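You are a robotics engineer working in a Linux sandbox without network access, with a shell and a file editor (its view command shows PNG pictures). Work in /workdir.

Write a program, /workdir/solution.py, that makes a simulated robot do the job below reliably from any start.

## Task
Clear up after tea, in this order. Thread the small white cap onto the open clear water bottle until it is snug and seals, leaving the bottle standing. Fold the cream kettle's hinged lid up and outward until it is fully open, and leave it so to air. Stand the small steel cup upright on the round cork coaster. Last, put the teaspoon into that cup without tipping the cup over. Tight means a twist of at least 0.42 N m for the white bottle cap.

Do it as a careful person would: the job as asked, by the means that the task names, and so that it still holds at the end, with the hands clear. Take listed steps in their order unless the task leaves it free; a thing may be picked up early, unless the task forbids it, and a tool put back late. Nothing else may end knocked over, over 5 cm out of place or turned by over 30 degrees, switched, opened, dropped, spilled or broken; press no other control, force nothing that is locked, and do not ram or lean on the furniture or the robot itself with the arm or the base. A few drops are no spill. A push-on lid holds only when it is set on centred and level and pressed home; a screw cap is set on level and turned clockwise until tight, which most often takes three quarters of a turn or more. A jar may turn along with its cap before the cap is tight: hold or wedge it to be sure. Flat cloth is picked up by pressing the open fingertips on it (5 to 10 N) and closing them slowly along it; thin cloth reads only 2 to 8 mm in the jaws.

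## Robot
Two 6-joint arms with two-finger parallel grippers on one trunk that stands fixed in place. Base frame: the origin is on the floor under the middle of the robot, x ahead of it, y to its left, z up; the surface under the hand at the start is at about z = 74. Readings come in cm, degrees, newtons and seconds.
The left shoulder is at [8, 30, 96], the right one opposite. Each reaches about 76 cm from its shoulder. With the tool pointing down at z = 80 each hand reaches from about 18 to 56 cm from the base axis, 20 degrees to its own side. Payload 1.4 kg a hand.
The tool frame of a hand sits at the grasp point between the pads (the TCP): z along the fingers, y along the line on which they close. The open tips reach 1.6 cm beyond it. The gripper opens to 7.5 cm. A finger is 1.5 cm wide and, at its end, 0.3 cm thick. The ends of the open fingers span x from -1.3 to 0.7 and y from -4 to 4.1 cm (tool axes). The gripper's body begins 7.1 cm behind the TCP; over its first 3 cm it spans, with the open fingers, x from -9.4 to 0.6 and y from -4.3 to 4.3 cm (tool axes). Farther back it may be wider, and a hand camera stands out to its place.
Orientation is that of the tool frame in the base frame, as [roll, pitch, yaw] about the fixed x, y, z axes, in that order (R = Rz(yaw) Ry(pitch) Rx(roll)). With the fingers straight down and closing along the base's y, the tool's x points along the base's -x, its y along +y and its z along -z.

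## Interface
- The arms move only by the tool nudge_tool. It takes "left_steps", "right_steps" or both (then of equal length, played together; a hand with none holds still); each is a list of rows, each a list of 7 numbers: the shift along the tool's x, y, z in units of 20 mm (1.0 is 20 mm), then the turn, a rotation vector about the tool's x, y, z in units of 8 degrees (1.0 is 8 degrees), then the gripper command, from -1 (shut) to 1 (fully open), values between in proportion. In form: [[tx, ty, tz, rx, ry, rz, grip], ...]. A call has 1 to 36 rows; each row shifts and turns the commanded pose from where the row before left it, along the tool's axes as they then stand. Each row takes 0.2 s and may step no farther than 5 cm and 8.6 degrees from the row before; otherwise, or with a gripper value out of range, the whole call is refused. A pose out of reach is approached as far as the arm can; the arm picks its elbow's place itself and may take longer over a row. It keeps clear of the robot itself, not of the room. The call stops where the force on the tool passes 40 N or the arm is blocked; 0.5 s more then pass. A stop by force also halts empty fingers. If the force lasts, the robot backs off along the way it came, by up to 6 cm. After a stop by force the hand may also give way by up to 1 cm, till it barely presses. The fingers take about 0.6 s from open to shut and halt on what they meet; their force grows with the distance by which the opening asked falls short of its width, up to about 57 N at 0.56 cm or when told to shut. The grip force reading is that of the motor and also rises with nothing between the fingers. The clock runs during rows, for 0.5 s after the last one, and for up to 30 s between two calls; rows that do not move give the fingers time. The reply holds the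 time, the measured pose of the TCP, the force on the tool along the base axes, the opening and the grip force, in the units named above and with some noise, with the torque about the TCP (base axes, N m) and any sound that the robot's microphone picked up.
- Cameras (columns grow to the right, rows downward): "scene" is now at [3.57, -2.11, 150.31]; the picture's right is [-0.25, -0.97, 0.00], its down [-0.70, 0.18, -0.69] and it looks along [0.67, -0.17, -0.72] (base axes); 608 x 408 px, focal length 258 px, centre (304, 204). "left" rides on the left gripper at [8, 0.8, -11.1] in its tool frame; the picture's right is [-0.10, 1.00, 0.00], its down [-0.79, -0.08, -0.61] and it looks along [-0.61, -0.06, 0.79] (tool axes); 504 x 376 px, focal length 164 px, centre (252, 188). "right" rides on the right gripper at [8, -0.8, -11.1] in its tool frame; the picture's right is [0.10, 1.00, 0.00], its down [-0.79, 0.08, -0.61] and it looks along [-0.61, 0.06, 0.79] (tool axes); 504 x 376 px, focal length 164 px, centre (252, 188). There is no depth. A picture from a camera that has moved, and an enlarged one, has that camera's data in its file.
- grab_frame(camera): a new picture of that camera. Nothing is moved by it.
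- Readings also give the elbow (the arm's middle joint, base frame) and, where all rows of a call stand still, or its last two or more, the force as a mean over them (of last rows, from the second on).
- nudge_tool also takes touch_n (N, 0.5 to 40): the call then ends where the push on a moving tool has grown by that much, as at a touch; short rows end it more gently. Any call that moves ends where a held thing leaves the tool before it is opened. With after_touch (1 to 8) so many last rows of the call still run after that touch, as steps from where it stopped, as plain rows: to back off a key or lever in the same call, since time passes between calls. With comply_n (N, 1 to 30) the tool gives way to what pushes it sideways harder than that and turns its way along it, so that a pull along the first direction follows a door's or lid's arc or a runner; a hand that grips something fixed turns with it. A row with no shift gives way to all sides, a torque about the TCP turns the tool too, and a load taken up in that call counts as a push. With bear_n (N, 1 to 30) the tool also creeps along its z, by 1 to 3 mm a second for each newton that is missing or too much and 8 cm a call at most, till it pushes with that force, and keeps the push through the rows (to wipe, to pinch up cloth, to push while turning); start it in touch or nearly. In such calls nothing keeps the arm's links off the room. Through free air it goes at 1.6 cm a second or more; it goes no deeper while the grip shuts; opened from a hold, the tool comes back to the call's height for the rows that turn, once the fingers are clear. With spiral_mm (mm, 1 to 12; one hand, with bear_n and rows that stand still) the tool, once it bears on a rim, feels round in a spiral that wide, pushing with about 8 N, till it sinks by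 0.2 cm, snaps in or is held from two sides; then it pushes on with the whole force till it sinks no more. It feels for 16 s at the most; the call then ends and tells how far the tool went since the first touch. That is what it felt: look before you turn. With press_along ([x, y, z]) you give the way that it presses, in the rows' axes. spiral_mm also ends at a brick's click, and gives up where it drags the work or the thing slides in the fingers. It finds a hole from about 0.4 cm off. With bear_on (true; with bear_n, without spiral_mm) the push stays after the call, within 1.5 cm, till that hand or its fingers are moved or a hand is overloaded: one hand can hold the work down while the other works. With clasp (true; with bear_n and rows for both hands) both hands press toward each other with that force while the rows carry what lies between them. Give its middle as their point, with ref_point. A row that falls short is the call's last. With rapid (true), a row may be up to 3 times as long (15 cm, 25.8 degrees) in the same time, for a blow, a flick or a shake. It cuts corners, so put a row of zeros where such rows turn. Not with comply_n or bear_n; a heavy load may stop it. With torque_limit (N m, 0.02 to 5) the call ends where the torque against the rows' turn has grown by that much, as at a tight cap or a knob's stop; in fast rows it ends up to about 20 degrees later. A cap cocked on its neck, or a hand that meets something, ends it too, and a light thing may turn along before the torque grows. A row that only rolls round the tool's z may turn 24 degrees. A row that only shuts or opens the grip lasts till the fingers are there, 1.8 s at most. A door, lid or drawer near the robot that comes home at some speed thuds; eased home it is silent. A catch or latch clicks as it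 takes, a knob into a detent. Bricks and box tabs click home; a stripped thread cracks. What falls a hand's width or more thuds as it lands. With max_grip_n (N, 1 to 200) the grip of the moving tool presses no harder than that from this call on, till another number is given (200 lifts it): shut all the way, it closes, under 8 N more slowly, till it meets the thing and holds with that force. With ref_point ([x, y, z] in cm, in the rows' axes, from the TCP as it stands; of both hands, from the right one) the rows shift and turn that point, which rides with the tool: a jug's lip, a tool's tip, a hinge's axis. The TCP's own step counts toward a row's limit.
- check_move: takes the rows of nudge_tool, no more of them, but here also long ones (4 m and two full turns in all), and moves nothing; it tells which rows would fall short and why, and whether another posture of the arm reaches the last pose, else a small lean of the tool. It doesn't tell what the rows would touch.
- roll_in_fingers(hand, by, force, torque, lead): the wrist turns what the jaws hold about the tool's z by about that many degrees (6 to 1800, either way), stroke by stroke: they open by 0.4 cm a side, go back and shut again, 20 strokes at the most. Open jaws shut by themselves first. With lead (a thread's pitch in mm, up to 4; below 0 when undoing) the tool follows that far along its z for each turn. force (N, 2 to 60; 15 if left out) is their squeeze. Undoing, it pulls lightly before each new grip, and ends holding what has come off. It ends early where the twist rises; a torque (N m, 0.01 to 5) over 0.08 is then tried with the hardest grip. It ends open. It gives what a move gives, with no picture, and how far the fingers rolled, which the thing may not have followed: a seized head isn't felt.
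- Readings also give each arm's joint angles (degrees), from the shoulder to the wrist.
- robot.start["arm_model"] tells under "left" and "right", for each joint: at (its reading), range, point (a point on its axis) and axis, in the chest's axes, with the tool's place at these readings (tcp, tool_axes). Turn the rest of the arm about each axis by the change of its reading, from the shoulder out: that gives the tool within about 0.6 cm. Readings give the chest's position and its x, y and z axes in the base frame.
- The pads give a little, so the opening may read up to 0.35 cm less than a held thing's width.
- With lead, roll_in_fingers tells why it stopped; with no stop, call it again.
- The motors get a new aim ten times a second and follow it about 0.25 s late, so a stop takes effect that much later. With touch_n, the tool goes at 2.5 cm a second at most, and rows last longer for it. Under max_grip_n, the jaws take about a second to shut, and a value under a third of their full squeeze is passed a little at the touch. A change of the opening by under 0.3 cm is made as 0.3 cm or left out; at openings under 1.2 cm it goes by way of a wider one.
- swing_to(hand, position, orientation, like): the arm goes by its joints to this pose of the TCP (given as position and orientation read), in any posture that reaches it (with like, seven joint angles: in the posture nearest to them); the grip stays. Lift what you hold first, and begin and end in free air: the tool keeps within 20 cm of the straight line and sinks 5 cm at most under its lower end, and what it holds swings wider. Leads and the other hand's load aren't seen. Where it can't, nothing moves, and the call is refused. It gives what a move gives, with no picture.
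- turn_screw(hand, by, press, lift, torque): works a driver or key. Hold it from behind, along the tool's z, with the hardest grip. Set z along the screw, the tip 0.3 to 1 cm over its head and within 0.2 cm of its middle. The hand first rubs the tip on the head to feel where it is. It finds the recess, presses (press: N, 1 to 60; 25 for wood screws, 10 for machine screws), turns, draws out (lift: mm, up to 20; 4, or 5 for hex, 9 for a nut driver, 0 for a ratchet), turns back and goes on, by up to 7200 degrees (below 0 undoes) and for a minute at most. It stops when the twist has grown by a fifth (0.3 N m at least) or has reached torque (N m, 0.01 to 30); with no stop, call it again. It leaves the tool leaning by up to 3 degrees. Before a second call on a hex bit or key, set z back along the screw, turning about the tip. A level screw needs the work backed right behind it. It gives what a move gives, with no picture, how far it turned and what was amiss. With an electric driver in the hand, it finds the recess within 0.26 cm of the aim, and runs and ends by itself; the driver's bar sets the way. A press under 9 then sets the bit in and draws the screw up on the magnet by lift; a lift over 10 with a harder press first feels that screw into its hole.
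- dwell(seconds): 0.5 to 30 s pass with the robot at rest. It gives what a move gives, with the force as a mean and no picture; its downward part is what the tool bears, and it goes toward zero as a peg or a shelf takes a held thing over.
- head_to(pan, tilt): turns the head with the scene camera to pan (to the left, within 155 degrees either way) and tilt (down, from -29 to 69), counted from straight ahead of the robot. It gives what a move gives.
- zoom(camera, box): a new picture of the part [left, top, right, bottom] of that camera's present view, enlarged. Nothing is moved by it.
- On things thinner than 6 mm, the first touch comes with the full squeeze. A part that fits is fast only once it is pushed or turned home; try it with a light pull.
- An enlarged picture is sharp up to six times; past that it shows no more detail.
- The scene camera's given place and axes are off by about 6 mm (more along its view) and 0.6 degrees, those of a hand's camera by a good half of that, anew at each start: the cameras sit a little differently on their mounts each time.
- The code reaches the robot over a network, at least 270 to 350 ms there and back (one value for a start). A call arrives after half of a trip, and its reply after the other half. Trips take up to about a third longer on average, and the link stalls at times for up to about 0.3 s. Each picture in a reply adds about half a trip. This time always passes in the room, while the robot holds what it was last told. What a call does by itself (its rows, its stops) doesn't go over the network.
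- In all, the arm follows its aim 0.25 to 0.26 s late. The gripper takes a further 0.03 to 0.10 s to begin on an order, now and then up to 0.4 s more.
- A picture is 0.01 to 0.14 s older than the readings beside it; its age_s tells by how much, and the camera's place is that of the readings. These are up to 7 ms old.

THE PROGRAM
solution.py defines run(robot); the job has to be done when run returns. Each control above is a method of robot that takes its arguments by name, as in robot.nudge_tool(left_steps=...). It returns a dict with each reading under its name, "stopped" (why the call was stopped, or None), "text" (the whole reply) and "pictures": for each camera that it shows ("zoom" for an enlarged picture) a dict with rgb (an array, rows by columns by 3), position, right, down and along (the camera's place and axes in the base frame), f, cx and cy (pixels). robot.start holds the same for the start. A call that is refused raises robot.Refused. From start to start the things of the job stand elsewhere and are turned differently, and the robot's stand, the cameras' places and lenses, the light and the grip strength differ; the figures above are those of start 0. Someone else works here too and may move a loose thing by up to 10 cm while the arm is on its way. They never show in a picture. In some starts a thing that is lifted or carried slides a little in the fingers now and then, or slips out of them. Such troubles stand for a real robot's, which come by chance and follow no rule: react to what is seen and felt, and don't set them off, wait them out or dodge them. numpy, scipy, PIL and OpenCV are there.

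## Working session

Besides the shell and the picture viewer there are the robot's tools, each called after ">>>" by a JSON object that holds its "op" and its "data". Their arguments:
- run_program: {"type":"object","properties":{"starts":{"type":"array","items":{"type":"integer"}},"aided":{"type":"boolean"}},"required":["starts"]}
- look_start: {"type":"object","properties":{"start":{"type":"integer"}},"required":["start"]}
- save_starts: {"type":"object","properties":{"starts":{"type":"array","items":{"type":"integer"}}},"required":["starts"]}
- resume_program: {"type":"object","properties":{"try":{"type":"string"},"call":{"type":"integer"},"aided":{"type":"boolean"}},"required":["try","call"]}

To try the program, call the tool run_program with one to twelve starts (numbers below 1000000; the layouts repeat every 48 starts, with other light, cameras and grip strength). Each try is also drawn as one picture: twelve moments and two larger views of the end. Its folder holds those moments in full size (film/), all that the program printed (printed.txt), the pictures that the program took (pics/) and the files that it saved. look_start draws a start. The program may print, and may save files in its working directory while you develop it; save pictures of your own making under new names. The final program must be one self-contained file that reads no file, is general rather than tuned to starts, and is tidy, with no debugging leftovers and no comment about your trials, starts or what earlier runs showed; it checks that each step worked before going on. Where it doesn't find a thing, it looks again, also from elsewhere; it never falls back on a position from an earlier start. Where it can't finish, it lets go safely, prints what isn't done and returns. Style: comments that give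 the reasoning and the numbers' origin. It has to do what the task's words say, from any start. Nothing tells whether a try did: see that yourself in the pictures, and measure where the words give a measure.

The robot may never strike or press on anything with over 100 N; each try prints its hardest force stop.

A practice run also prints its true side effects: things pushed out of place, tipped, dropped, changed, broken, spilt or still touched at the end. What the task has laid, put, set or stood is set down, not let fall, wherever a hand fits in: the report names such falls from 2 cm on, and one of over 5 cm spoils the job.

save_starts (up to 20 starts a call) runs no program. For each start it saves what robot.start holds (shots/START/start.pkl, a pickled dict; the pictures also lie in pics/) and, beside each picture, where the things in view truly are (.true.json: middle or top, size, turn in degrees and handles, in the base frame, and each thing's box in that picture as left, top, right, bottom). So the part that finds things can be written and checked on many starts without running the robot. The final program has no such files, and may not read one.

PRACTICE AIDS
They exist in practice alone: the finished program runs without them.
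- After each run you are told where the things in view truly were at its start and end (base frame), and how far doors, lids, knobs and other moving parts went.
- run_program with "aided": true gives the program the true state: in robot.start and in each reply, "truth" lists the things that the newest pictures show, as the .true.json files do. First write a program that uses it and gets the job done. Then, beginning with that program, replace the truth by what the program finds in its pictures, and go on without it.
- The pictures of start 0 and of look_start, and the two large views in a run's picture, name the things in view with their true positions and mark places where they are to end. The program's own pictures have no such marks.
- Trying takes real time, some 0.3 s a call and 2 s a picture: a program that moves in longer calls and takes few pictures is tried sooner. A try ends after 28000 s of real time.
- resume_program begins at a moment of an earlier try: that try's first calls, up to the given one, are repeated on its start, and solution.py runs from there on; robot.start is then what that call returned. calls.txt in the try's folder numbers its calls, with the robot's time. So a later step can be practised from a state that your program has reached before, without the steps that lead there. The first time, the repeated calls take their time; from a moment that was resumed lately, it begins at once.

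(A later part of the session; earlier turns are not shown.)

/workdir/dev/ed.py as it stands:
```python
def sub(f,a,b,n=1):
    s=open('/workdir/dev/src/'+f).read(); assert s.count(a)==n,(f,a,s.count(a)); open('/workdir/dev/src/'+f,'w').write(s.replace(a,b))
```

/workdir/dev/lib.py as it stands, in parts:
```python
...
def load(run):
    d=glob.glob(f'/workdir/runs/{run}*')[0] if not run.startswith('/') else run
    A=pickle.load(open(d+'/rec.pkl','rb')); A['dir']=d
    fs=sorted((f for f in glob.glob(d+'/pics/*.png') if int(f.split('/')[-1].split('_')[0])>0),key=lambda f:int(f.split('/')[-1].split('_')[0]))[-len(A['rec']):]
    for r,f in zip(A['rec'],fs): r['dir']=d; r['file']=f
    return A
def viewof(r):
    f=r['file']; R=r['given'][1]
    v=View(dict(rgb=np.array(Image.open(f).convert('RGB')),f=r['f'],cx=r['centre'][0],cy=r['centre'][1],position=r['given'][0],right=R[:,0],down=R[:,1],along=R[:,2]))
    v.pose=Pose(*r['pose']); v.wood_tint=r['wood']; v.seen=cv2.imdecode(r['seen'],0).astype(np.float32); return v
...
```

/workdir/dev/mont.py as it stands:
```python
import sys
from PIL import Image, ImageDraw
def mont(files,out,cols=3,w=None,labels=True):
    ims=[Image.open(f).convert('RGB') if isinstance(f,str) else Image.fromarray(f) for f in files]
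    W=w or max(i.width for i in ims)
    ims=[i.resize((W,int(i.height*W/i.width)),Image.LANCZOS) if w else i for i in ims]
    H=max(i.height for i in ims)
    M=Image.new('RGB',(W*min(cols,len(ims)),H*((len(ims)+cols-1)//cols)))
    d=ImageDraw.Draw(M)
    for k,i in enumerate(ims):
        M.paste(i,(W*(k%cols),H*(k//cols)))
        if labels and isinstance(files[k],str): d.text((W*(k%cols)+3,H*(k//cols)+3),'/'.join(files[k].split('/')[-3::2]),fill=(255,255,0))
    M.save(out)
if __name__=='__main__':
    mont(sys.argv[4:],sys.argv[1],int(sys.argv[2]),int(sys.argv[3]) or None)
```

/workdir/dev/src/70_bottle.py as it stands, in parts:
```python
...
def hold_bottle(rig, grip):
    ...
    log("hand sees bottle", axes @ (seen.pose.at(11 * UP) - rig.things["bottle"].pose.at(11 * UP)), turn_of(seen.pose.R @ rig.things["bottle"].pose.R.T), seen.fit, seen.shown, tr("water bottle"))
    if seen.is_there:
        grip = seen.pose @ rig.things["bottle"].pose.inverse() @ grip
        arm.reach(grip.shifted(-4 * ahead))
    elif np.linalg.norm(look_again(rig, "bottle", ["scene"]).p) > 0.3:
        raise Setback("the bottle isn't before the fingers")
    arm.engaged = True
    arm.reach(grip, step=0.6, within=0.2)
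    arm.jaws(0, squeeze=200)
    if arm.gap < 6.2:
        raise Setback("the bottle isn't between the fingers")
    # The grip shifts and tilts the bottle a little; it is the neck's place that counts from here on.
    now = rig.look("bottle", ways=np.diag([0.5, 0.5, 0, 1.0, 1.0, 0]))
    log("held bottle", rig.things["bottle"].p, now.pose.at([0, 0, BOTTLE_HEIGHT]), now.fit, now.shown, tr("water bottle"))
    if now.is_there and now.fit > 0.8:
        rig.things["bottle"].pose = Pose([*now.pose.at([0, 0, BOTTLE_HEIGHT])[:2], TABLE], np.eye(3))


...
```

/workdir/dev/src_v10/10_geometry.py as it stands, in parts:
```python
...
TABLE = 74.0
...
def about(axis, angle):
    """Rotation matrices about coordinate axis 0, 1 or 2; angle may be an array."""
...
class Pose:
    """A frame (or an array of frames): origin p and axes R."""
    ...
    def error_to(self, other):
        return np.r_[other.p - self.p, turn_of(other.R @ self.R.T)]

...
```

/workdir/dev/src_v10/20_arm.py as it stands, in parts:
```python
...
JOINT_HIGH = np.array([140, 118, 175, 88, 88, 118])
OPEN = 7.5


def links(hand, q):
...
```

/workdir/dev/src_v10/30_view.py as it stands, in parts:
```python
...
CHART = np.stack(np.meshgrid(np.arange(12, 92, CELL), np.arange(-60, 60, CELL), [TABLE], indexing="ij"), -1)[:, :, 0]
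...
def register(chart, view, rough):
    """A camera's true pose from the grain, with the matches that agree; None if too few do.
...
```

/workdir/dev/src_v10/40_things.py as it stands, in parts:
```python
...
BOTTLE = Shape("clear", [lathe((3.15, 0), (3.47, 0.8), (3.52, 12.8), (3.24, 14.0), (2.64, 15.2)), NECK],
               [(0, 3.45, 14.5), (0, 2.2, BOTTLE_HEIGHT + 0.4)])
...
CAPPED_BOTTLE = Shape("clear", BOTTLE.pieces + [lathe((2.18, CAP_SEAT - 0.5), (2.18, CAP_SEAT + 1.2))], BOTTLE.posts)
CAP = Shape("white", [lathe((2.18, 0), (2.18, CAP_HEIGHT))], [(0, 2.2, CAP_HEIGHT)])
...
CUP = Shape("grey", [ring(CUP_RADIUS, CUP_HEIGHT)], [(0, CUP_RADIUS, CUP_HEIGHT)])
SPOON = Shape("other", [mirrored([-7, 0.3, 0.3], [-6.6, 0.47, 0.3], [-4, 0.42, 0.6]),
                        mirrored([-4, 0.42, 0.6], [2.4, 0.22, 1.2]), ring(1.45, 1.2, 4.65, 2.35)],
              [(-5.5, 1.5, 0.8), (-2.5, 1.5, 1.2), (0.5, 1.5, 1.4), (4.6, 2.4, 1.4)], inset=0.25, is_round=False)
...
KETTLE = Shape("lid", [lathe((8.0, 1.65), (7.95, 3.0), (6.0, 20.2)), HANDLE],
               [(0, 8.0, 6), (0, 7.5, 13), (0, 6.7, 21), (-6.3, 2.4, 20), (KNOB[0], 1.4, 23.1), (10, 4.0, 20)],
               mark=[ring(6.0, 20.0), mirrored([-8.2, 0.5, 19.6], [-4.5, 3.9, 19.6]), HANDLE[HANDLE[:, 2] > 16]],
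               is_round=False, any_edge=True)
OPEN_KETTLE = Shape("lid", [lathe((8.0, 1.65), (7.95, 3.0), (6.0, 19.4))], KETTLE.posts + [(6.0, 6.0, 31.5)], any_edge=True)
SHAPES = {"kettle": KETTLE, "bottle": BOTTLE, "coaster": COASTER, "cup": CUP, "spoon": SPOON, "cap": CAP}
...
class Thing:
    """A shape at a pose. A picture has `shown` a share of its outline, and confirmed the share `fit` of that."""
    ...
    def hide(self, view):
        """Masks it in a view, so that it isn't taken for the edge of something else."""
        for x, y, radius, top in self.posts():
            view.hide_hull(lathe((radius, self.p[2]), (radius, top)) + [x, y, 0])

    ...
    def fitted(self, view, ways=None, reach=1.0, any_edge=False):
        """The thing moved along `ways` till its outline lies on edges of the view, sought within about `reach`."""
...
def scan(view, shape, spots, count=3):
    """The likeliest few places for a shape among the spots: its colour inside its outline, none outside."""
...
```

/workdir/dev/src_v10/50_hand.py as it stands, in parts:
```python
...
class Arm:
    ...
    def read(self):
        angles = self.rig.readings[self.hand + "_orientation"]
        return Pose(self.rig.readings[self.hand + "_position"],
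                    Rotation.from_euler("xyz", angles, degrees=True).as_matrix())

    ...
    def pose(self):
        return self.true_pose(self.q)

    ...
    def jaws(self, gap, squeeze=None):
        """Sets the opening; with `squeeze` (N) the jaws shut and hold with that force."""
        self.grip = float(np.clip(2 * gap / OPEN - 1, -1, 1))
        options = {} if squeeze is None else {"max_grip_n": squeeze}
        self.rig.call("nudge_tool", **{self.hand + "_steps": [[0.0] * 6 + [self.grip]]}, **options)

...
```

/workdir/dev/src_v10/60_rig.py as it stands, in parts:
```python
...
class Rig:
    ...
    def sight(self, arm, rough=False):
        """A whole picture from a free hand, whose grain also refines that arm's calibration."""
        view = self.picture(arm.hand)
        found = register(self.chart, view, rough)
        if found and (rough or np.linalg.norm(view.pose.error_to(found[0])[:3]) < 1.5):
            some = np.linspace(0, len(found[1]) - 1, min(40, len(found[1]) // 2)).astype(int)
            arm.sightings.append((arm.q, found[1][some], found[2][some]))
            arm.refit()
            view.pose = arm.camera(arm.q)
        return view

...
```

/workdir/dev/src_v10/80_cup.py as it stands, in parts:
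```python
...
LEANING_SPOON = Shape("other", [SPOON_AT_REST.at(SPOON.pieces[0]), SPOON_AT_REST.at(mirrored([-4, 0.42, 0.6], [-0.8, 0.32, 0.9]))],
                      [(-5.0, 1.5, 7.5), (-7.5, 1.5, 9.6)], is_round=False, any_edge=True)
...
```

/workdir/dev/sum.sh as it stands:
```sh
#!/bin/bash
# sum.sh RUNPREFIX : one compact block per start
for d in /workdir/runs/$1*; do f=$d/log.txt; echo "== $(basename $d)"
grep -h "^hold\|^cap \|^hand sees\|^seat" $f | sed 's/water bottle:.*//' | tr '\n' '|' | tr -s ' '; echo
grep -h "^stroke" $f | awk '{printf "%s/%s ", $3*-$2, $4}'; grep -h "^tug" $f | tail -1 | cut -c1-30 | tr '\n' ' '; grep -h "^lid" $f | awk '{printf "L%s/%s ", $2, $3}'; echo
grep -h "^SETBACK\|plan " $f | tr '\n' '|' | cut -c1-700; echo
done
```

>>> {"op": "run_program", "data": {"starts": [66,64,69,14], "aided": true}}

```text
start 66: the program ran to its end; ended at 404 s after 261 calls; force stops 0; side effects: none; picture: runs/048_start66/film.png
truly, at the start (base frame, cm): water bottle middle [54.4, 11.1, 82.9], turned -65.0 degrees; kettle lid middle [72.6, -9.9, 93.9], turned to -0.0 degrees (shut 0.0, open 82.0); steel cup middle [57.0, -30.0, 76.6], turned -120.0 degrees; coaster middle [54.2, -13.9, 74.3], turned 81.0 degrees; teaspoon middle [37.7, -5.7, 74.7], turned 166.0 degrees; white bottle cap middle [62.3, 16.0, 74.8], turned -180.0 degrees; battery middle [60.5, -56.0, 74.5], turned 90.0 degrees; wipe pack lid middle [74.5, 36.5, 79.0], turned to -0.0 degrees (shut 0.0, open 150.0); wet wipe pack middle [74.5, 36.5, 76.6], turned 112.0 degrees; battery middle [63.0, -56.0, 74.5], turned -100.0 degrees; kettle middle [75.4, -10.0, 83.8], turned 0.0 degrees; kettle switch middle [77.8, -19.7, 76.2], turned to -0.0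 degrees (shut 0.0, open 14.0); used battery box middle [58.0, -65.5, 76.2], turned -180.0 degrees; drying cloth middle [77.9, -42.2, 74.1], its own corners [[88.5, -26.3, 74.2], [62.9, -31.3, 74.5], [67.7, -57.2, 74.1], [93.2, -52.1, 74.3]], 100% lying open
truly, at the end (base frame, cm): water bottle middle [54.6, 11.4, 82.9], turned -66.0 degrees; kettle lid middle [72.6, -9.9, 93.9], turned to -0.0 degrees (shut 0.0, open 82.0); steel cup middle [57.0, -30.0, 76.6], turned -120.0 degrees; coaster middle [54.2, -13.9, 74.3], turned 81.0 degrees; teaspoon middle [37.7, -5.7, 74.7], turned 166.0 degrees; white bottle cap middle [54.6, 11.4, 91.3], turned -166.0 degrees; battery middle [60.5, -56.0, 74.5], turned 90.0 degrees
truly, parts that move: kettle lid turns from 0 (shut) to 82 (open) degrees: -0 at the start, -0 to -0 on the way, -0 at the end; wipe pack lid turns from 0 (shut) to 150 (open) degrees: -0 at the start, -0 to -0 on the way, -0 at the end; kettle switch turns from 0 (shut) to 14 (open) degrees: -0 at the start, -0 to -0 on the way, -0 at the end
Setback: the cap isn't where it was.
All is done.

start 64: the program ran to its end; ended at 312 s after 196 calls; force stops 0; side effects: none; picture: runs/048_start64/film.png
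truly, at the start (base frame, cm): water bottle middle [42.7, 22.8, 82.9], turned -26.0 degrees; kettle lid middle [66.3, -1.1, 93.9], turned to -0.0 degrees (shut 0.0, open 82.0); steel cup middle [47.1, -15.2, 76.6], turned 126.0 degrees; coaster middle [49.0, 3.3, 74.3], turned -126.0 degrees; teaspoon middle [35.8, -5.8, 74.7], turned -83.0 degrees; white bottle cap middle [56.0, 24.8, 74.8], turned -180.0 degrees; battery middle [65.5, -51.0, 74.5], turned 90.0 degrees; battery middle [68.0, -51.0, 74.5], turned -100.0 degrees; kettle switch middle [71.5, -10.9, 76.2], turned to -0.0 degrees (shut 0.0, open 14.0); used battery box middle [63.0, -60.5, 76.2], turned -180.0 degrees; kettle middle [69.1, -1.2, 83.8], turned 0.0 degrees
truly, at the end (base frame, cm): water bottle middle [43.0, 23.0, 82.9], turned -25.0 degrees; kettle lid middle [66.3, -1.1, 93.9], turned to -0.0 degrees (shut 0.0, open 82.0); steel cup middle [56.3, -15.8, 76.6], turned 126.0 degrees; coaster middle [49.0, 3.3, 74.3], turned -126.0 degrees; teaspoon middle [35.8, -5.8, 74.7], turned -83.0 degrees; white bottle cap middle [43.0, 23.0, 91.3], turned 65.0 degrees
truly, parts that move: kettle lid turns from 0 (shut) to 82 (open) degrees: -0 at the start, -0 to -0 on the way, -0 at the end; kettle switch turns from 0 (shut) to 14 (open) degrees: -0 at the start, -0 to -0 on the way, -0 at the end; wipe pack lid turns from 0 (shut) to 150 (open) degrees: -0 at the start, -0 to -0 on the way, -0 at the end
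All is done.

start 69: the program ran to its end; ended at 297 s after 193 calls; force stops 0; side effects: none; picture: runs/048_start69/film.png
truly, at the start (base frame, cm): water bottle middle [44.6, 7.3, 82.9], turned 152.0 degrees; kettle lid middle [64.6, 8.1, 93.9], turned to -0.0 degrees (shut 0.0, open 82.0); steel cup middle [59.2, -20.6, 76.6], turned -69.0 degrees; coaster middle [50.3, -3.2, 74.3], turned -55.0 degrees; teaspoon middle [33.9, -6.5, 74.7], turned -58.0 degrees; white bottle cap middle [38.9, 19.1, 74.8], turned -135.0 degrees; wipe pack lid middle [37.5, 53.8, 79.0], turned to -0.0 degrees (shut 0.0, open 150.0); wet wipe pack middle [37.4, 53.7, 76.6], turned 157.0 degrees; steel flask middle [63.0, 52.9, 84.6], turned 105.0 degrees; kettle middle [66.6, 10.0, 83.8], turned 45.0 degrees; blue bottle cap middle [76.2, 32.2, 89.8], turned -135.0 degrees; frosted bottle middle [76.2, 32.2, 82.1], turned -135.0 degrees; white strainer collar middle [55.5, 64.5, 75.8], turned -135.0 degrees; crumpled wipe middle [48.7, 71.2, 74.8], its own corners [[51.7, 77.5, 74.5], [43.8, 73.5, 75.0], [44.7, 64.2, 74.9], [55.6, 76.0, 74.3]], 51% lying open
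truly, at the end (base frame, cm): water bottle middle [44.8, 7.4, 82.9], turned 153.0 degrees; kettle lid middle [64.6, 8.1, 93.9], turned to -0.0 degrees (shut 0.0, open 82.0); steel cup middle [59.2, -20.6, 76.6], turned -69.0 degrees; coaster middle [50.3, -3.2, 74.3], turned -55.0 degrees; teaspoon middle [33.9, -6.5, 74.7], turned -58.0 degrees; wipe pack lid middle [37.5, 53.8, 79.0], turned to -0.0 degrees (shut 0.0, open 150.0); wet wipe pack middle [37.4, 53.7, 76.6], turned 157.0 degrees; white bottle cap middle [44.8, 7.4, 91.3], turned 135.0 degrees; steel flask middle [63.0, 52.9, 84.6], turned 105.0 degrees; white strainer collar middle [55.5, 64.5, 75.8], turned -135.0 degrees
truly, parts that move: kettle lid turns from 0 (shut) to 82 (open) degrees: -0 at the start, -0 to -0 on the way, -0 at the end; wipe pack lid turns from 0 (shut) to 150 (open) degrees: -0 at the start, -0 to -0 on the way, -0 at the end; kettle switch turns from 0 (shut) to 14 (open) degrees: -0 at the start, -0 to -0 on the way, -0 at the end
All is done.

start 14: the program ran to its end; ended at 297 s after 197 calls; force stops 0; side effects: none; picture: runs/048_start14/film.png
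truly, at the start (base frame, cm): water bottle middle [41.9, 21.8, 82.9], turned 55.0 degrees; kettle lid middle [65.9, -4.9, 93.9], turned to -0.0 degrees (shut 0.0, open 82.0); steel cup middle [49.0, -24.9, 76.6], turned 7.0 degrees; coaster middle [47.9, 5.0, 74.3], turned -26.0 degrees; teaspoon middle [31.0, -14.7, 74.7], turned 61.0 degrees; white bottle cap middle [55.6, 21.0, 74.8], turned -180.0 degrees; battery middle [60.5, -51.0, 74.5], turned 90.0 degrees; battery middle [63.0, -51.0, 74.5], turned -100.0 degrees; kettle switch middle [71.1, -14.7, 76.2], turned to -0.0 degrees (shut 0.0, open 14.0); wipe pack lid middle [74.5, 41.5, 79.0], turned to -0.0 degrees (shut 0.0, open 150.0); used battery box middle [58.0, -60.5, 76.2], turned -180.0 degrees; wet wipe pack middle [74.5, 41.5, 76.6], turned 112.0 degrees; kettle middle [68.7, -5.0, 83.8], turned 0.0 degrees; drying cloth middle [77.9, -37.2, 74.1], its own corners [[88.5, -21.3, 74.2], [62.9, -26.3, 74.5], [67.7, -52.2, 74.1], [93.2, -47.1, 74.3]], 100% lying open
truly, at the end (base frame, cm): water bottle middle [42.0, 22.0, 82.9], turned 57.0 degrees; kettle lid middle [65.9, -4.9, 93.9], turned to -0.0 degrees (shut 0.0, open 82.0); steel cup middle [49.0, -24.9, 76.6], turned 7.0 degrees; coaster middle [44.7, 10.6, 74.3], turned -26.0 degrees; teaspoon middle [31.0, -14.7, 74.7], turned 61.0 degrees; white bottle cap middle [42.0, 22.0, 91.3], turned 88.0 degrees; battery middle [60.5, -51.0, 74.5], turned 90.0 degrees; used battery box middle [58.0, -60.5, 76.2], turned -180.0 degrees; battery middle [63.0, -51.0, 74.5], turned -100.0 degrees
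truly, parts that move: kettle lid turns from 0 (shut) to 82 (open) degrees: -0 at the start, -0 to -0 on the way, -0 at the end; kettle switch turns from 0 (shut) to 14 (open) degrees: -0 at the start, -0 to -0 on the way, -0 at the end; wipe pack lid turns from 0 (shut) to 150 (open) degrees: -0 at the start, -0 to -0 on the way, -0 at the end
All is done.
```

```bash
cd /workdir && dev/sum.sh 048; for s in 66 64 69 14; do echo == $s; grep " r n=" runs/048_start$s/log.txt | awk '/max_grip_n.: 200/{c=2} c-->0' | cut -c1-170; done; for s in 66 64; do echo == $s; n=$(grep -n "^stroke" runs/048_start$s/log.txt | tail -1 | cut -d: -f1); sed -n "$((n-14)),$((n))p" runs/048_start$s/log.txt | cut -c1-130; done; grep -n "SETBACK" -B8 -A6 runs/048_start66/log.txt | cut -c1-200
```

```text
== 048_start14
hold 22.0 79.0 10.0 1.6 -1.04 cap [ 80. 0. 85. -40.]|hand sees bottle [0.12 0.02 0.58] [-0.09 0.36 -0. ] 0.74 1.0 |seat 60 [ 0.24 -0.07 -0.91]|
124.31/0.1 124.51/0.09 124.71/0.09 73.81/0.75 5.22/0.83 

== 048_start64
hold 14.0 85.0 11.4 1.3 -1.03 cap [ 80. 0. 75. -50.]|hand sees bottle [-0.26 -0.19 0.57] [ 0.16 0.03 -0. ] 0.84 0.99 |seat 120 [ 0.15 0.09 -0.96]|
124.11/0.09 124.22/0.13 123.63/0.14 72.12/0.78 4.92/0.82 

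== 048_start66
hold 102.0 91.0 12.7 1.29 0.36 cap [-80. 45. 30. -90.]|hand sees bottle [-0.46 0.28 0.36] [ 0.07 -0.07 -0. ] 0.9 0.7 |hold 102.0 91.0 12.7 1.3 0.42 cap [-80. 45. 30. -90.]|hand sees bottle [-0.5 0.28 0.35] [ 0.35 -0.12 0. ] 0.86 0.69 |seat 480 [ 0.23 0.26 -0.06]|seat 60 [-0.13 0.11 -0.89]|
120.12/0.06 119.32/0.07 119.7/0.03 79.69/0.81 6.37/0.74 
SETBACK the cap isn't where it was|

== 048_start69
hold 86.0 91.0 12.7 1.42 -1.0 cap [ 10. 10. 30. -90.]|hand sees bottle [-0.72 0.29 -0.01] [0.58 0.03 0. ] 0.7 0.63 |seat 120 [-0.1 0.15 -0.83]|
119.29/0.11 119.47/0.11 119.21/0.08 83.39/0.73 4.97/0.76 

== 66
  #66 109.7 r n=1 [54.62 10.18 86.95] F [1.0, -0.8, 1.4] T [-0.08, 0.11, 0.02] g 6.38 57.0 {'max_grip_n': 200} 
  #94 133.8 r n=1 [54.6  10.21 86.92] F [-8.9, -4.1, 2.9] T [0.04, -0.09, 0.07] g 6.38 56.9  
  #119 185.1 r n=1 [54.57 10.3  86.72] F [3.3, 0.6, 0.2] T [-0.07, 0.14, 0.04] g 6.38 56.5 {'max_grip_n': 200} 
  #251 382.0 r n=1 [54.85 10.44 86.64] F [-12.6, -5.1, 5.9] T [0.01, 0.02, -0.03] g 6.38 56.2  
== 64
  #71 118.2 r n=1 [43.15 22.25 85.58] F [-1.0, -2.6, 1.7] T [-0.04, 0.03, -0.02] g 6.37 54.6 {'max_grip_n': 200} 
  #184 289.8 r n=1 [43.26 22.35 85.5 ] F [-1.1, -0.2, 0.2] T [0.07, -0.04, -0.01] g 6.37 54.0  
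== 69
  #66 104.5 r n=1 [44.02  5.94 86.45] F [-1.8, -1.1, 2.5] T [-0.01, 0.13, 0.01] g 6.4 50.0 {'max_grip_n': 200} 
  #184 280.3 r n=1 [44.23  6.01 86.4 ] F [0.4, 0.1, 1.1] T [0.01, 0.15, -0.05] g 6.4 49.8  
== 14
  #67 106.5 r n=1 [41.98 21.79 84.6 ] F [0.2, -0.1, 1.8] T [-0.1, 0.09, 0.02] g 6.38 49.0 {'max_grip_n': 200} 
  #185 277.5 r n=1 [42.03 21.8  84.6 ] F [-1.6, -1.7, 0.0] T [0.11, -0.05, -0.05] g 6.38 49.1  
== 66
  #235 359.1 l n=3 [53.55 12.13 92.33] F [-5.2, 0.1, 2.0] T [-0.08, 0.07, 0.2] g 4.22 43.7  
  #236 360.5 l n=3 [53.67 12.23 92.33] F [-6.5, 0.4, -0.3] T [-0.16, -0.15, 0.31] g 4.22 43.7  
  #237 361.9 l n=3 [53.74 12.33 92.28] F [-5.3, -0.8, 2.1] T [-0.11, 0.03, 0.52] g 4.22 43.7  
  #238 363.3 l n=2 [53.83 12.43 92.26] F [-7.8, 0.1, 0.5] T [-0.09, -0.05, 0.66] g 4.22 43.5  
  #239 364.3 l n=1 [53.93 12.47 92.29] F [-4.8, -1.1, 2.1] T [-0.13, 0.1, 0.65] g 4.22 44.0  
  #240 365.3 l n=1 [53.97 12.49 92.26] F [-5.3, -0.8, 2.1] T [-0.15, -0.01, 0.7] g 4.22 43.7  
  #241 366.4 l n=1 [54.07 12.56 92.25] F [-8.1, -0.4, 0.9] T [-0.18, -0.01, 0.81] g 4.22 43.9  
stroke -1.0 79.69 0.81 [ 0.07  0.37 -0.33] 4.22 water bottle:[54.6, 11.5, 83.0] y-66.0 t1 white bottle cap:[54.7, 11.5, 91.3] y-16
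  #242 367.4 l n=1 [54.14 12.62 92.35] F [3.2, -0.5, 2.5] T [0.14, 0.0, 0.22] g 4.22 43.9  
  #243 368.6 l n=1 [54.12 12.59 92.33] F [0.6, 0.3, 2.0] T [-0.03, 0.01, 0.05] g 5.59 0.0  
  #244 372.3 l n=14 [53.72 11.01 92.64] F [-5.8, 6.5, -2.6] T [-0.03, 0.02, -0.08] g 5.59 0.1  
  #245 373.3 l n=1 [53.82 10.96 92.48] F [-8.0, 5.2, -3.0] T [-0.04, -0.04, -0.08] g 5.59 0.1  
  #246 374.8 l n=1 [53.73 11.1  92.52] F [-4.7, 2.6, -0.3] T [-0.06, -0.05, -0.02] g 4.18 42.3 {'max_grip_n': 45} 
  #247 376.4 l n=4 [53.72 11.59 92.51] F [3.8, -5.6, 4.0] T [0.11, 0.39, 0.74] g 4.18 42.5  
stroke -1.0 6.37 0.74 [-0.02  0.54 -0.07] 4.18 water bottle:[54.6, 11.5, 83.0] y-66.0 t1 white bottle cap:[54.6, 11.6, 91.3] y-166
== 64
  #168 266.5 l n=3 [43.74 22.62 92.5 ] F [-4.6, 1.5, 1.1] T [-0.24, -0.08, 0.12] g 4.22 42.1  
  #169 268.0 l n=3 [43.7  22.64 92.49] F [-7.4, 2.1, 0.7] T [-0.15, -0.08, 0.38] g 4.22 42.1  
  #170 269.3 l n=2 [43.68 22.67 92.49] F [-6.9, 2.7, 0.6] T [-0.01, -0.07, 0.51] g 4.22 42.1  
  #171 270.6 l n=2 [43.67 22.66 92.49] F [-5.4, 1.4, 0.7] T [0.0, -0.12, 0.49] g 4.22 41.7  
  #172 271.9 l n=2 [43.7  22.67 92.51] F [0.2, 1.0, 2.7] T [-0.05, -0.13, 0.61] g 4.22 41.6  
  #173 273.2 l n=2 [43.69 22.62 92.51] F [-0.6, 0.6, 2.2] T [-0.04, -0.01, 0.7] g 4.22 42.1  
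  #174 274.3 l n=1 [43.67 22.66 92.5 ] F [-0.8, 1.1, 2.6] T [0.01, -0.06, 0.78] g 4.22 41.6  
stroke -1.0 72.12 0.78 [-0.05 -0.07 -0.05] 4.22 water bottle:[43.1, 22.9, 83.0] y-25.0 t1 white bottle cap:[43.1, 22.8, 91.3] y67.
  #175 275.3 l n=1 [43.65 22.64 92.55] F [2.9, -0.5, 1.6] T [-0.11, 0.0, 0.08] g 4.22 41.7  
  #176 276.6 l n=1 [43.6  22.68 92.54] F [-0.8, 0.1, 0.6] T [-0.01, 0.09, 0.05] g 5.6 0.1  
  #177 279.8 l n=12 [43.94 22.41 92.48] F [6.0, -1.3, 1.1] T [-0.01, 0.05, -0.1] g 5.6 0.0  
  #178 280.9 l n=1 [43.86 22.38 92.46] F [3.3, -1.4, 0.5] T [0.0, 0.03, -0.06] g 5.6 0.0  
  #179 282.4 l n=1 [44.03 22.35 92.46] F [1.9, 0.0, 0.4] T [0.02, 0.05, -0.08] g 4.2 41.8 {'max_grip_n': 45} 
  #180 284.1 l n=4 [43.95 22.2  92.39] F [-5.9, -0.8, 0.2] T [0.12, -0.19, 0.82] g 4.2 41.2  
stroke -1.0 4.92 0.82 [ 0.03 -0.26 -0.16] 4.2 water bottle:[43.0, 23.0, 83.0] y-25.0 t0 white bottle cap:[43.0, 23.0, 91.3] y64.0 
45-  #68 111.3 l n=1 [27.21 38.45 96.91] F [-0.1, -0.2, 0.4] T [-0.04, -0.01, 0.01] g 6.5 0.1  
46-  #69 117.8 l n=28 [62.54 17.42 82.18] F [-1.0, 0.3, 1.4] T [0.05, 0.1, 0.1] g 6.5 0.0  
47-again cap left [62.55 16.48 74.  ] [63.57 15.19 74.  ] 0.46 1.0 white bottle cap:[62.3, 16.0, 74.8] y-180.0 t0
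48-again cap scene [62.55 16.48 74.  ] [62.54 16.48 74.  ] 0.7 0.28 white bottle cap:[62.3, 16.0, 74.8] y-180.0 t0
49-  #73 120.8 l n=3 [62.43 17.57 78.51] F [3.9, -0.2, 1.0] T [0.07, 0.09, 0.04] g 6.5 0.0  
50-again cap left [62.54 16.48 74.  ] [63.49 14.81 74.  ] 0.46 1.0 white bottle cap:[62.3, 16.0, 74.8] y-180.0 t0
51-again cap scene [62.54 16.48 74.  ] [62.5  16.99 74.  ] 0.35 0.12 white bottle cap:[62.3, 16.0, 74.8] y-180.0 t0
52-spot cap left [63.54 14.8  74.  ] 0.52 1.0 white bottle cap:[62.3, 16.0, 74.8] y-180.0 t0
53:SETBACK the cap isn't where it was
54-spot kettle scene [72.76 -9.74 74.  ] 0.83 0.59 kettle:[75.4, -10.0, 83.8] y0.0 t0
55-spot bottle scene [54.78 11.51 74.  ] 0.96 0.65 water bottle:[54.4, 11.1, 83.0] y-65.0 t0
56-spot coaster scene [ 54.57 -13.71  74.  ] 0.83 0.39 coaster:[54.2, -13.9, 74.3] y81.0 t0
57-spot cup scene [ 57.26 -31.66  74.  ] 0.24 0.49 steel cup:[57.0, -30.0, 76.6] y-120.0 t0
58-spot spoon scene [37.77 -5.58 74.  ] 0.95 1.0 teaspoon:[37.7, -5.7, 74.7] y166.0 t0
59-spot cap scene [62.43 17.05 74.  ] 0.35 0.12 white bottle cap:[62.3, 16.0, 74.8] y-180.0 t0
```

```bash
cd /workdir && cat dev/pick.py; python3 dev/pick.py "048_start66:cam=='left' and 68<n<80" "047_start66:cam=='left' and 72<n<78"; sed -n 1,46p runs/048_start66/log.txt | grep -v "^  #" | cut -c1-160
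```

```text
"""pick.py 'run:expr' ... : montage of pictures for which expr (on r, by, cam, n) holds"""
exec(open('/workdir/dev/lib.py').read())
ims=[]
for arg in sys.argv[1:]:
    run,expr=arg.split(':',1); A=load(run)
    for r in A['rec']:
        if eval(expr,dict(r=r,by=r['by'],cam=r['cam'],n=r['n'],zoom=r['zoom'])):
            im=np.array(Image.open(r['file']).convert('RGB'))
            im=(im*(0.6+0.4*cv2.imdecode(r['seen'],0))[...,None]).astype(np.uint8)
            if 'draw' in r:
                for x in r['draw'][0]: cv2.circle(im,(int(x[0]),int(x[1])),1,(0,255,0),-1)
                for x in r['draw'][1]: cv2.circle(im,(int(x[0]),int(x[1])),1,(0,120,255),-1)
            im=cv2.resize(im,(456,320),interpolation=cv2.INTER_AREA)
            cv2.putText(im,f"{run[-7:]} {r['n']} {r['cam']} {r.get('note','')}",(3,14),0,0.45,(255,255,0),1); ims.append(im)
mont(ims[:16],'/workdir/dev/v.png',4,456); print(len(ims))
9
found kettle scene [72.79 -9.75 74.  ] 0.89 1.0 kettle:[75.4, -10.0, 83.8] y0.0 t0
found bottle scene [54.66 11.44 74.  ] 0.91 1.0 water bottle:[54.4, 11.1, 82.9] y-65.0 t0
found coaster scene [ 54.56 -13.73  74.  ] 0.96 1.0 coaster:[54.2, -13.9, 74.3] y81.0 t0
found cup scene [ 57.48 -29.98  74.  ] 0.81 1.0 steel cup:[57.0, -30.0, 76.6] y-120.0 t0
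found spoon scene [37.78 -5.59 74.  ] 0.93 1.0 teaspoon:[37.7, -5.7, 74.7] y166.0 t0
found cap scene [62.54 16.48 74.  ] 1.0 0.37 white bottle cap:[62.3, 16.0, 74.8] y-180.0 t0
spot kettle scene [72.79 -9.75 74.  ] 0.9 1.0 kettle:[75.4, -10.0, 83.8] y0.0 t0
spot bottle scene [54.66 11.44 74.  ] 0.92 1.0 water bottle:[54.4, 11.1, 82.9] y-65.0 t0
spot coaster scene [ 54.56 -13.73  74.  ] 0.96 1.0 coaster:[54.2, -13.9, 74.3] y81.0 t0
spot cup scene [ 57.48 -29.98  74.  ] 0.8 1.0 steel cup:[57.0, -30.0, 76.6] y-120.0 t0
spot spoon scene [37.77 -5.59 74.  ] 0.93 1.0 teaspoon:[37.7, -5.7, 74.7] y166.0 t0
spot cap scene [62.55 16.48 74.  ] 1.0 0.37 white bottle cap:[62.3, 16.0, 74.8] y-180.0 t0
STEP screw the cap onto the bottle
hold 102.0 91.0 12.7 1.29 0.36 cap [-80.  45.  30. -90.]
again bottle scene [54.66 11.44 74.  ] [54.66 11.44 74.  ] 0.92 1.0 water bottle:[54.4, 11.1, 82.9] y-65.0 t0
hand sees bottle [-0.46  0.28  0.36] [ 0.07 -0.07 -0.  ] 0.9 0.7 water bottle:[54.4, 11.1, 82.9] y-65.0 t0
held bottle [54.66 11.44 74.  ] [54.64 11.42 91.9 ] 0.88 0.8 water bottle:[54.4, 11.1, 83.0] y-65.0 t0
```

View /workdir/dev/v.png

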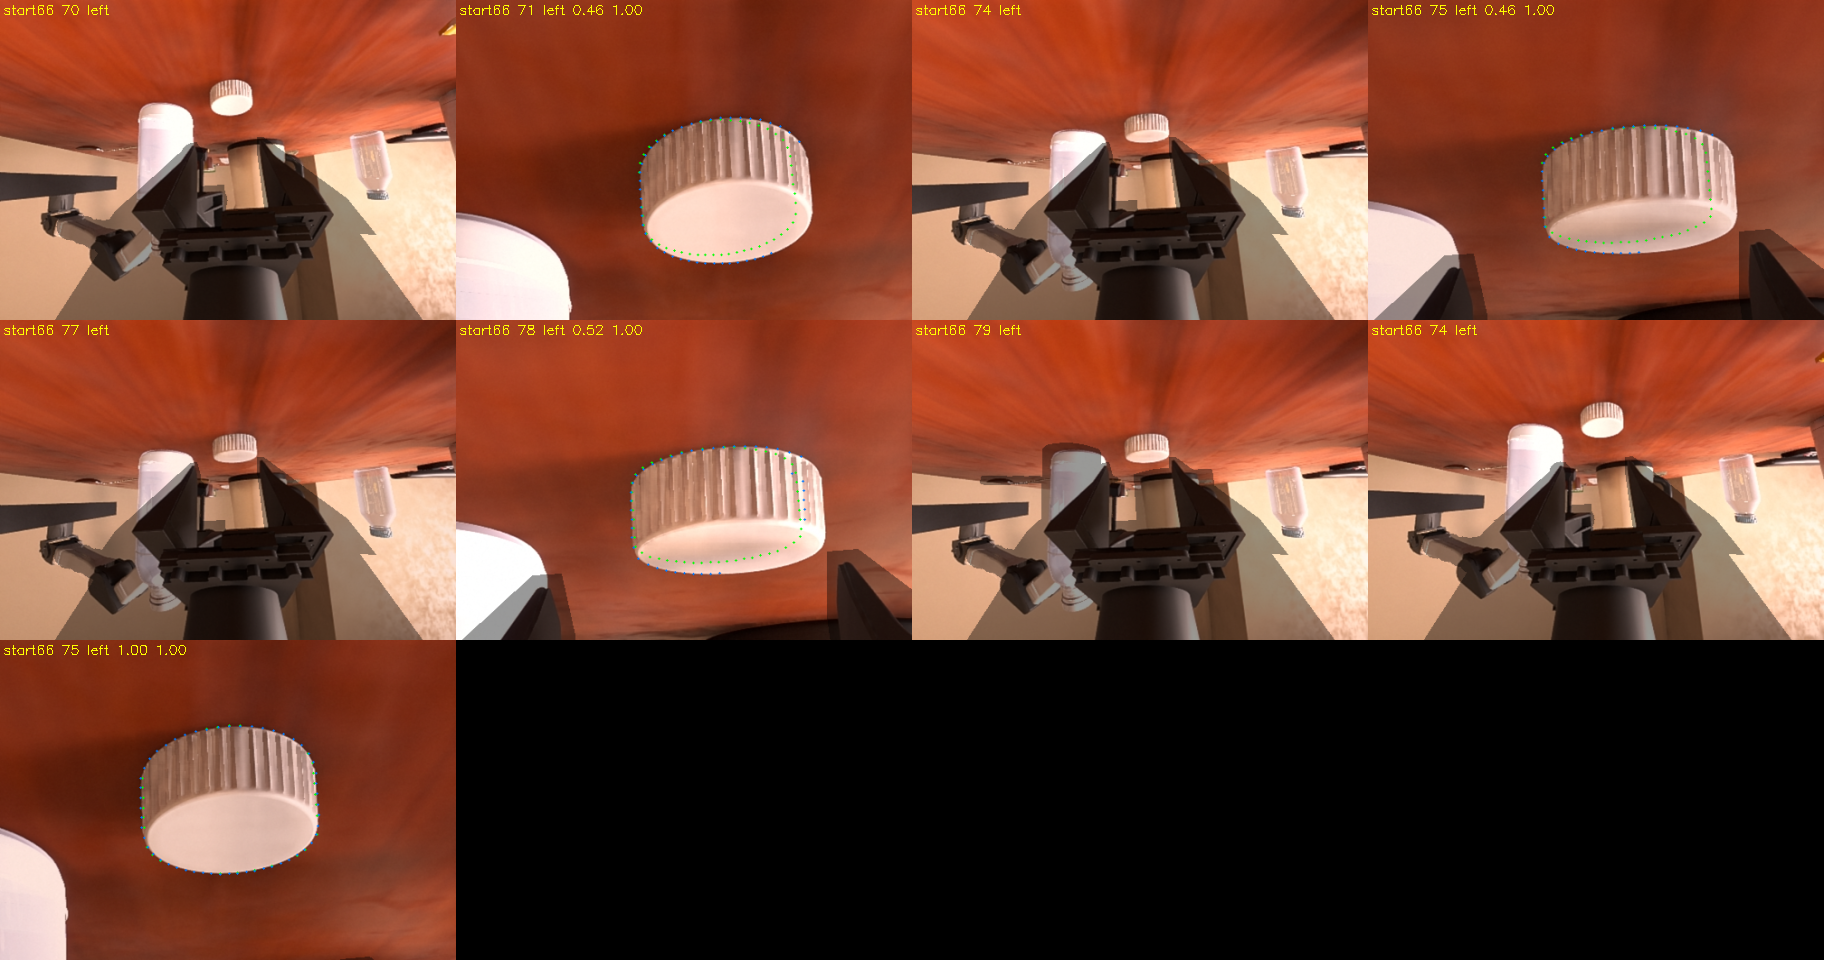

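```bash
cd /workdir && cat dev/lib.py; grep -n "again cap\|in hand\|seat\|spot cap" runs/048_start66/log.txt | cut -c1-200; cat > dev/t46.py <<'E'
exec(open('/workdir/dev/lib.py').read())
np.set_printoptions(precision=2,suppress=True)
for run in ('048_start66','047_start66'):
    A=load(run); chart=tuple(np.float32(c) for c in A['chart'])
    print(run,A['head'],A['errors']['left'])
    for r in A['rec']:
        if r['cam']=='left' and not r['zoom'] and 'sight' in r['by'] and 'calibrate' not in r['by'] and r['n']<140:
            v=viewof(r); out=[]
            for rough in (False,True):
                f=register(chart,v,rough); out.append(None if f is None else (v.pose.error_to(f[0]),len(f[1])))
            print(r['n'],v.pose.p,out)
        if r['cam']=='left' and r.get('name')=='cap' and 'look_again' in r['by']:
            v=viewof(r); g=Thing(CAP,Pose(*r['guess']))
            for w in (0,0.15,0.3,0.6):
                t=g.fitted(v,np.diag([3,3,w,0,0,0])[:3]); print('   ',r['n'],w,t.p-g.p,round(t.fit,2))
E
python3 dev/t46.py
```

```text
"""loads the source parts into one namespace for offline tests"""
import glob,pickle,sys,time,json
import numpy as np
np.set_printoptions(suppress=True,linewidth=170,precision=2)
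exec(compile(''.join(open(_f).read() for _f in sorted(glob.glob('/workdir/dev/src/[0-8]*.py'))),'src','exec'))
def log(*a): pass
def tr(*a): return ""
sys.path.insert(0,'/workdir/dev')
from mont import mont
def readpose(r,h): return Pose(r[h+'_position'],Rotation.from_euler('xyz',r[h+'_orientation'],degrees=True).as_matrix())
from PIL import Image
def load(run):
    d=glob.glob(f'/workdir/runs/{run}*')[0] if not run.startswith('/') else run
    A=pickle.load(open(d+'/rec.pkl','rb')); A['dir']=d
    fs=sorted((f for f in glob.glob(d+'/pics/*.png') if int(f.split('/')[-1].split('_')[0])>0),key=lambda f:int(f.split('/')[-1].split('_')[0]))[-len(A['rec']):]
    for r,f in zip(A['rec'],fs): r['dir']=d; r['file']=f
    return A
def viewof(r):
    f=r['file']; R=r['given'][1]
    v=View(dict(rgb=np.array(Image.open(f).convert('RGB')),f=r['f'],cx=r['centre'][0],cy=r['centre'][1],position=r['given'][0],right=R[:,0],down=R[:,1],along=R[:,2]))
    v.pose=Pose(*r['pose']); v.wood_tint=r['wood']; v.seen=cv2.imdecode(r['seen'],0).astype(np.float32); return v
def draw(view,things,scale=1,reach=0.25,any_edge=True):
    im=cv2.resize(view.rgb,None,fx=scale,fy=scale,interpolation=cv2.INTER_CUBIC).copy()
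    for t in things:
        p,n,o,_=t.edges(view,reach,any_edge)
        for a in view.project(p): cv2.circle(im,tuple(int(v) for v in a*scale),1,(0,255,0),-1)
        for a in view.project((p+n*o[:,None])[o<9]): cv2.circle(im,tuple(int(v) for v in a*scale),1,(0,120,255),-1)
    return im
NAMES={'kettle':'kettle','bottle':'water bottle','coaster':'coaster','cup':'steel cup','spoon':'teaspoon','cap':'white bottle cap'}
def truthxy(T,n):
    t=T[NAMES[n]]; c=np.array(t['centre'][:2])
    if n=='kettle': c=c-3.15*level(t['yaw'])[:2]
    return c,t['yaw']
RUNS=['009_start3']+[f'010_start{k}' for k in (49,55,58,60,63,69,76,83)]
30:spot cap scene [62.55 16.48 74.  ] 1.0 0.37 white bottle cap:[62.3, 16.0, 74.8] y-180.0 t0
47:again cap left [62.55 16.48 74.  ] [63.57 15.19 74.  ] 0.46 1.0 white bottle cap:[62.3, 16.0, 74.8] y-180.0 t0
48:again cap scene [62.55 16.48 74.  ] [62.54 16.48 74.  ] 0.7 0.28 white bottle cap:[62.3, 16.0, 74.8] y-180.0 t0
50:again cap left [62.54 16.48 74.  ] [63.49 14.81 74.  ] 0.46 1.0 white bottle cap:[62.3, 16.0, 74.8] y-180.0 t0
51:again cap scene [62.54 16.48 74.  ] [62.5  16.99 74.  ] 0.35 0.12 white bottle cap:[62.3, 16.0, 74.8] y-180.0 t0
52:spot cap left [63.54 14.8  74.  ] 0.52 1.0 white bottle cap:[62.3, 16.0, 74.8] y-180.0 t0
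59:spot cap scene [62.43 17.05 74.  ] 0.35 0.12 white bottle cap:[62.3, 16.0, 74.8] y-180.0 t0
71:spot cap scene [62.55 16.48 74.  ] 1.0 0.37 white bottle cap:[62.3, 16.0, 74.8] y-180.0 t0
90:again cap left [62.55 16.48 74.  ] [62.63 16.42 74.  ] 1.0 1.0 white bottle cap:[62.3, 16.0, 74.8] y-180.0 t0
92:again cap left [62.63 16.42 74.  ] [62.58 16.5  74.  ] 1.0 1.0 white bottle cap:[62.3, 16.0, 74.8] y-180.0 t0
101:in hand cap 4.18 [np.float64(0.97), np.float64(0.94)] 0.64 [-0.05 -0.05 -0.1   0.   -0.    0.  ] [62.22 16.59 76.22] white bottle cap:[61.7, 16.0, 76.9] y-180.0 t1
104:in hand cap 4.14 [np.float64(0.84), np.float64(0.5)] 0.64 [ 0.1  -0.04 -0.12  0.    0.    0.  ] [54.39 11.49 93.58] white bottle cap:[54.6, 11.4, 94.4] y-70.0 t1
129:seat 480 [ 0.23  0.26 -0.06]
136:seat 60 [-0.13  0.11 -0.89]
048_start66 [-0.14  0.34  0.23 -0.42 -0.32  0.57] [ 0.03  3.99  0.69  1.5  -0.18  0.45  0.96  0.34  1.31 -0.19 -1.7   0.42  0.26 -0.29 -0.38 -0.23 -0.03  0.1 ]
70 [60.94 31.2  84.72] [None, (array([-0.85, -0.03, -0.96, -0.3 ,  1.38,  0.18]), 49)]
    71 0 [ 1.03 -1.28  0.  ] 0.46
    71 0.15 [ 1.04 -1.23  0.02] 0.46
    71 0.3 [ 1.08 -0.17  0.8 ] 1.0
    71 0.6 [1.04 0.03 0.94] 1.0
74 [60.8  31.35 80.97] [None, None]
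    75 0 [ 0.96 -1.66  0.  ] 0.46
    75 0.15 [ 0.96 -1.61  0.02] 0.42
    75 0.3 [0.97 0.13 0.83] 1.0
    75 0.6 [0.93 0.32 0.91] 1.0
77 [60.8  31.35 80.97] [None, None]
    78 0 [ 1.   -1.68  0.  ] 0.52
    78 0.15 [ 1.04 -1.47  0.07] 0.58
    78 0.3 [0.98 0.12 0.84] 1.0
    78 0.6 [0.93 0.31 0.93] 1.0
    80 0 [-0.99  1.2   0.  ] 0.46
    80 0.15 [-0.98  1.27  0.01] 0.42
    80 0.3 [-0.97  3.04  0.83] 1.0
    80 0.6 [-1.01  3.23  0.92] 1.0
123 [60.15 31.16 83.47] [(array([-0.01, -0.05, -0.01,  0.05,  0.12, -0.07]), 47), (array([-0.01, -0.05, -0.  ,  0.06,  0.14, -0.08]), 48)]
    124 0 [ 0.08 -0.06  0.  ] 1.0
    124 0.15 [ 0.07 -0.01  0.03] 1.0
    124 0.3 [0.07 0.01 0.05] 1.0
    124 0.6 [0.07 0.02 0.05] 1.0
126 [60.57 31.2  80.74] [(array([ 0.07, -0.03, -0.02, -0.09,  0.05, -0.42]), 32), (array([ 0.06, -0.02,  0.03,  0.08,  0.11, -0.27]), 31)]
    127 0 [-0.05  0.08  0.  ] 1.0
    127 0.15 [-0.06  0.14  0.03] 1.0
    127 0.3 [-0.06  0.15  0.03] 1.0
    127 0.6 [-0.06  0.15  0.03] 1.0
047_start66 [-0.13  0.39  0.24 -0.51 -0.27  0.53] [-0.03  4.23  0.58  1.48 -0.18  0.44  0.88  0.33  1.28 -0.29 -1.86  0.51  0.28 -0.36 -0.32 -0.3  -0.08  0.12]
74 [59.79 30.99 83.35] [(array([ 0.02, -0.05,  0.01,  0.05,  0.08, -0.21]), 48), (array([ 0.03, -0.06,  0.01,  0.06,  0.09, -0.21]), 48)]
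    75 0 [0.05 0.01 0.  ] 1.0
    75 0.15 [0.04 0.03 0.02] 1.0
    75 0.3 [0.04 0.04 0.02] 1.0
    75 0.6 [0.04 0.05 0.02] 1.0
79 [60.41 31.2  80.57] [(array([ 0.08, -0.04, -0.04, -0.1 ,  0.12, -0.37]), 29), (array([ 0.11, -0.03, -0.02, -0.03,  0.11, -0.52]), 30)]
    80 0 [-0.06 -0.01  0.  ] 1.0
    80 0.15 [-0.08  0.08  0.04] 1.0
    80 0.3 [-0.08  0.1   0.05] 1.0
    80 0.6 [-0.08  0.11  0.05] 1.0
```

```bash
cd /workdir && cat > dev/t47.py <<'E'
exec(open('/workdir/dev/lib.py').read())
import os
tot=0
for d in sorted(glob.glob('/workdir/runs/04[5-8]_*')):
    if not os.path.exists(d+'/rec.pkl'): continue
    A=load(d); chart=tuple(np.float32(c) for c in A['chart'])
    for i,r in enumerate(A['rec']):
        if r['cam']!='scene' and not r['zoom'] and 'sight' in r['by'] and 'calibrate' not in r['by']:
            v=viewof(r); tot+=1
            if register(chart,v,False) is None:
                f=register(chart,v,True)
                nx=A['rec'][i+1]
                print(d[-12:],r['n'],r['cam'],r['by'][2:4],v.pose.p,None if f is None else (v.pose.error_to(f[0]),len(f[1])),nx.get('name'),nx.get('note'),flush=True)
print(tot)
E
time python3 dev/t47.py
```

```text
/045_start28 276 right ['take', 'put_spoon'] [25.66 -9.23 87.36] None spoon 0.91 1.00
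/045_start29 269 right ['take', 'put_spoon'] [36.72 12.26 89.42] None spoon 0.94 1.00
/046_start15 76 left ['take', 'set_cap_on'] [53.42 27.02 85.7 ] None cap 1.00 1.00
/046_start35 269 left ['take', 'put_spoon'] [33.08 -4.94 87.55] None spoon 0.89 0.82
/046_start35 272 left ['take', 'put_spoon'] [33.05 -4.45 84.11] None spoon 0.88 0.90
/046_start35 291 left ['put_spoon', 'run'] [41.82 11.16 85.09] None cup 1.00 0.30
/047_start69 272 right ['stand_cup', 'run'] [39.78 -1.34 96.67] None cup 1.00 0.85
/047_start69 287 right ['take', 'put_spoon'] [ 36.83 -10.24  89.41] None spoon 0.96 1.00
/047_start69 294 right ['put_spoon', 'run'] [ 49.56 -10.05  91.93] (array([ 0.03,  0.  ,  0.16, -0.26,  0.03, -0.18]), 32) cup 0.60 0.17
/048_start66 70 left ['take', 'set_cap_on'] [60.94 31.2  84.72] (array([-0.85, -0.03, -0.96, -0.3 ,  1.38,  0.18]), 49) cap 0.46 1.00
/048_start66 74 left ['take', 'set_cap_on'] [60.8  31.35 80.97] None cap 0.46 1.00
/048_start66 77 left ['look_again', 'take'] [60.8  31.35 80.97] None cap 0.52 1.00
181
real	0m20.310s
user	0m19.169s
sys	0m0.909s
```

```bash
cd /workdir && python3 - <<'E'
exec(open('dev/ed.py').read())
sub('60_rig.py','''        found = register(self.chart, view, rough)
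        if found and (rough or np.linalg.norm(view.pose.error_to(found[0])[:3]) < 1.5):''','''        found = (not rough and register(self.chart, view, rough=False)) or register(self.chart, view, rough=True)
        if found and (rough or np.linalg.norm(view.pose.error_to(found[0])[:3]) < 2.0):''')
sub('70_bottle.py','''    arm.jaws(0, squeeze=200)
    if arm.gap < 6.2:''','''    arm.jaws(0, squeeze=HARDEST)  # the bottle is stiff, and under 35 N it would roll out at the cap's twist
    if arm.gap < 6.2:''')
sub('75_kettle.py','squeeze=200','squeeze=HARDEST')
sub('20_arm.py','OPEN = 7.5\n','OPEN = 7.5\nHARDEST = 200  # N: as a limit of the grip, this lifts it\n')
E
cat > dev/t48.py <<'E'
"""fuzz: fits and scans of things anywhere, in any recorded view, must not raise"""
exec(open('/workdir/dev/lib.py').read())
import warnings,traceback,collections
warnings.simplefilter('error')
rng=np.random.default_rng(0); errs=collections.Counter(); n=0
A=load('047_start66'); chart=tuple(np.float32(c) for c in A['chart'])
shapes=list(SHAPES.values())+[OPEN_KETTLE,LEANING_SPOON,CAPPED_BOTTLE]
spots=CHART[::2,::2].reshape(-1,3); spots=spots[(np.hypot(spots[:,0],spots[:,1])<86)&(np.abs(spots[:,1])<52)]
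for r in A['rec'][::2]:
    v=viewof(r)
    mode=rng.integers(6)
    if mode==0: v.seen[:]=0
    jobs=[(lambda s=s: Thing(s,Pose([rng.uniform(15,85),rng.uniform(-50,50),TABLE],about(2,rng.uniform(0,360)))).fitted(v)) for s in shapes for _ in range(2)]
    jobs+=[lambda: Thing(KETTLE,Pose([rng.uniform(15,85),rng.uniform(-50,50),TABLE],np.eye(3))).hide(v)]
    if not r['zoom']: jobs+=[(lambda s=s: scan(v,s,spots)) for s in (CAP,CUP,KETTLE,BOTTLE,SPOON)]+[lambda: register(chart,v,True)]
    for j in jobs:
        n+=1
        try: j()
        except Exception as e:
            tb=traceback.extract_tb(e.__traceback__); errs[(type(e).__name__,str(e)[:70],tuple(f.name for f in tb if f.filename=='src'))]+=1
print(n); [print(c,k) for k,c in errs.items()]
E
time python3 dev/t48.py
```

```text
958
83 ('error', 'OpenCV(4.12.0) /io/opencv/modules/imgproc/src/imgwarp.cpp:1703: error:', ('fitted', 'edges', 'sample'))Exception ignored in: <_io.FileIO name='/workdir/runs/047_start66/rec.pkl' mode='rb' closefd=True>
Traceback (most recent call last):
  File "<string>", line 14, in load
ResourceWarning: unclosed file <_io.BufferedReader name='/workdir/runs/047_start66/rec.pkl'>

real	2m7.970s
user	2m9.071s
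sys	0m3.417s
```

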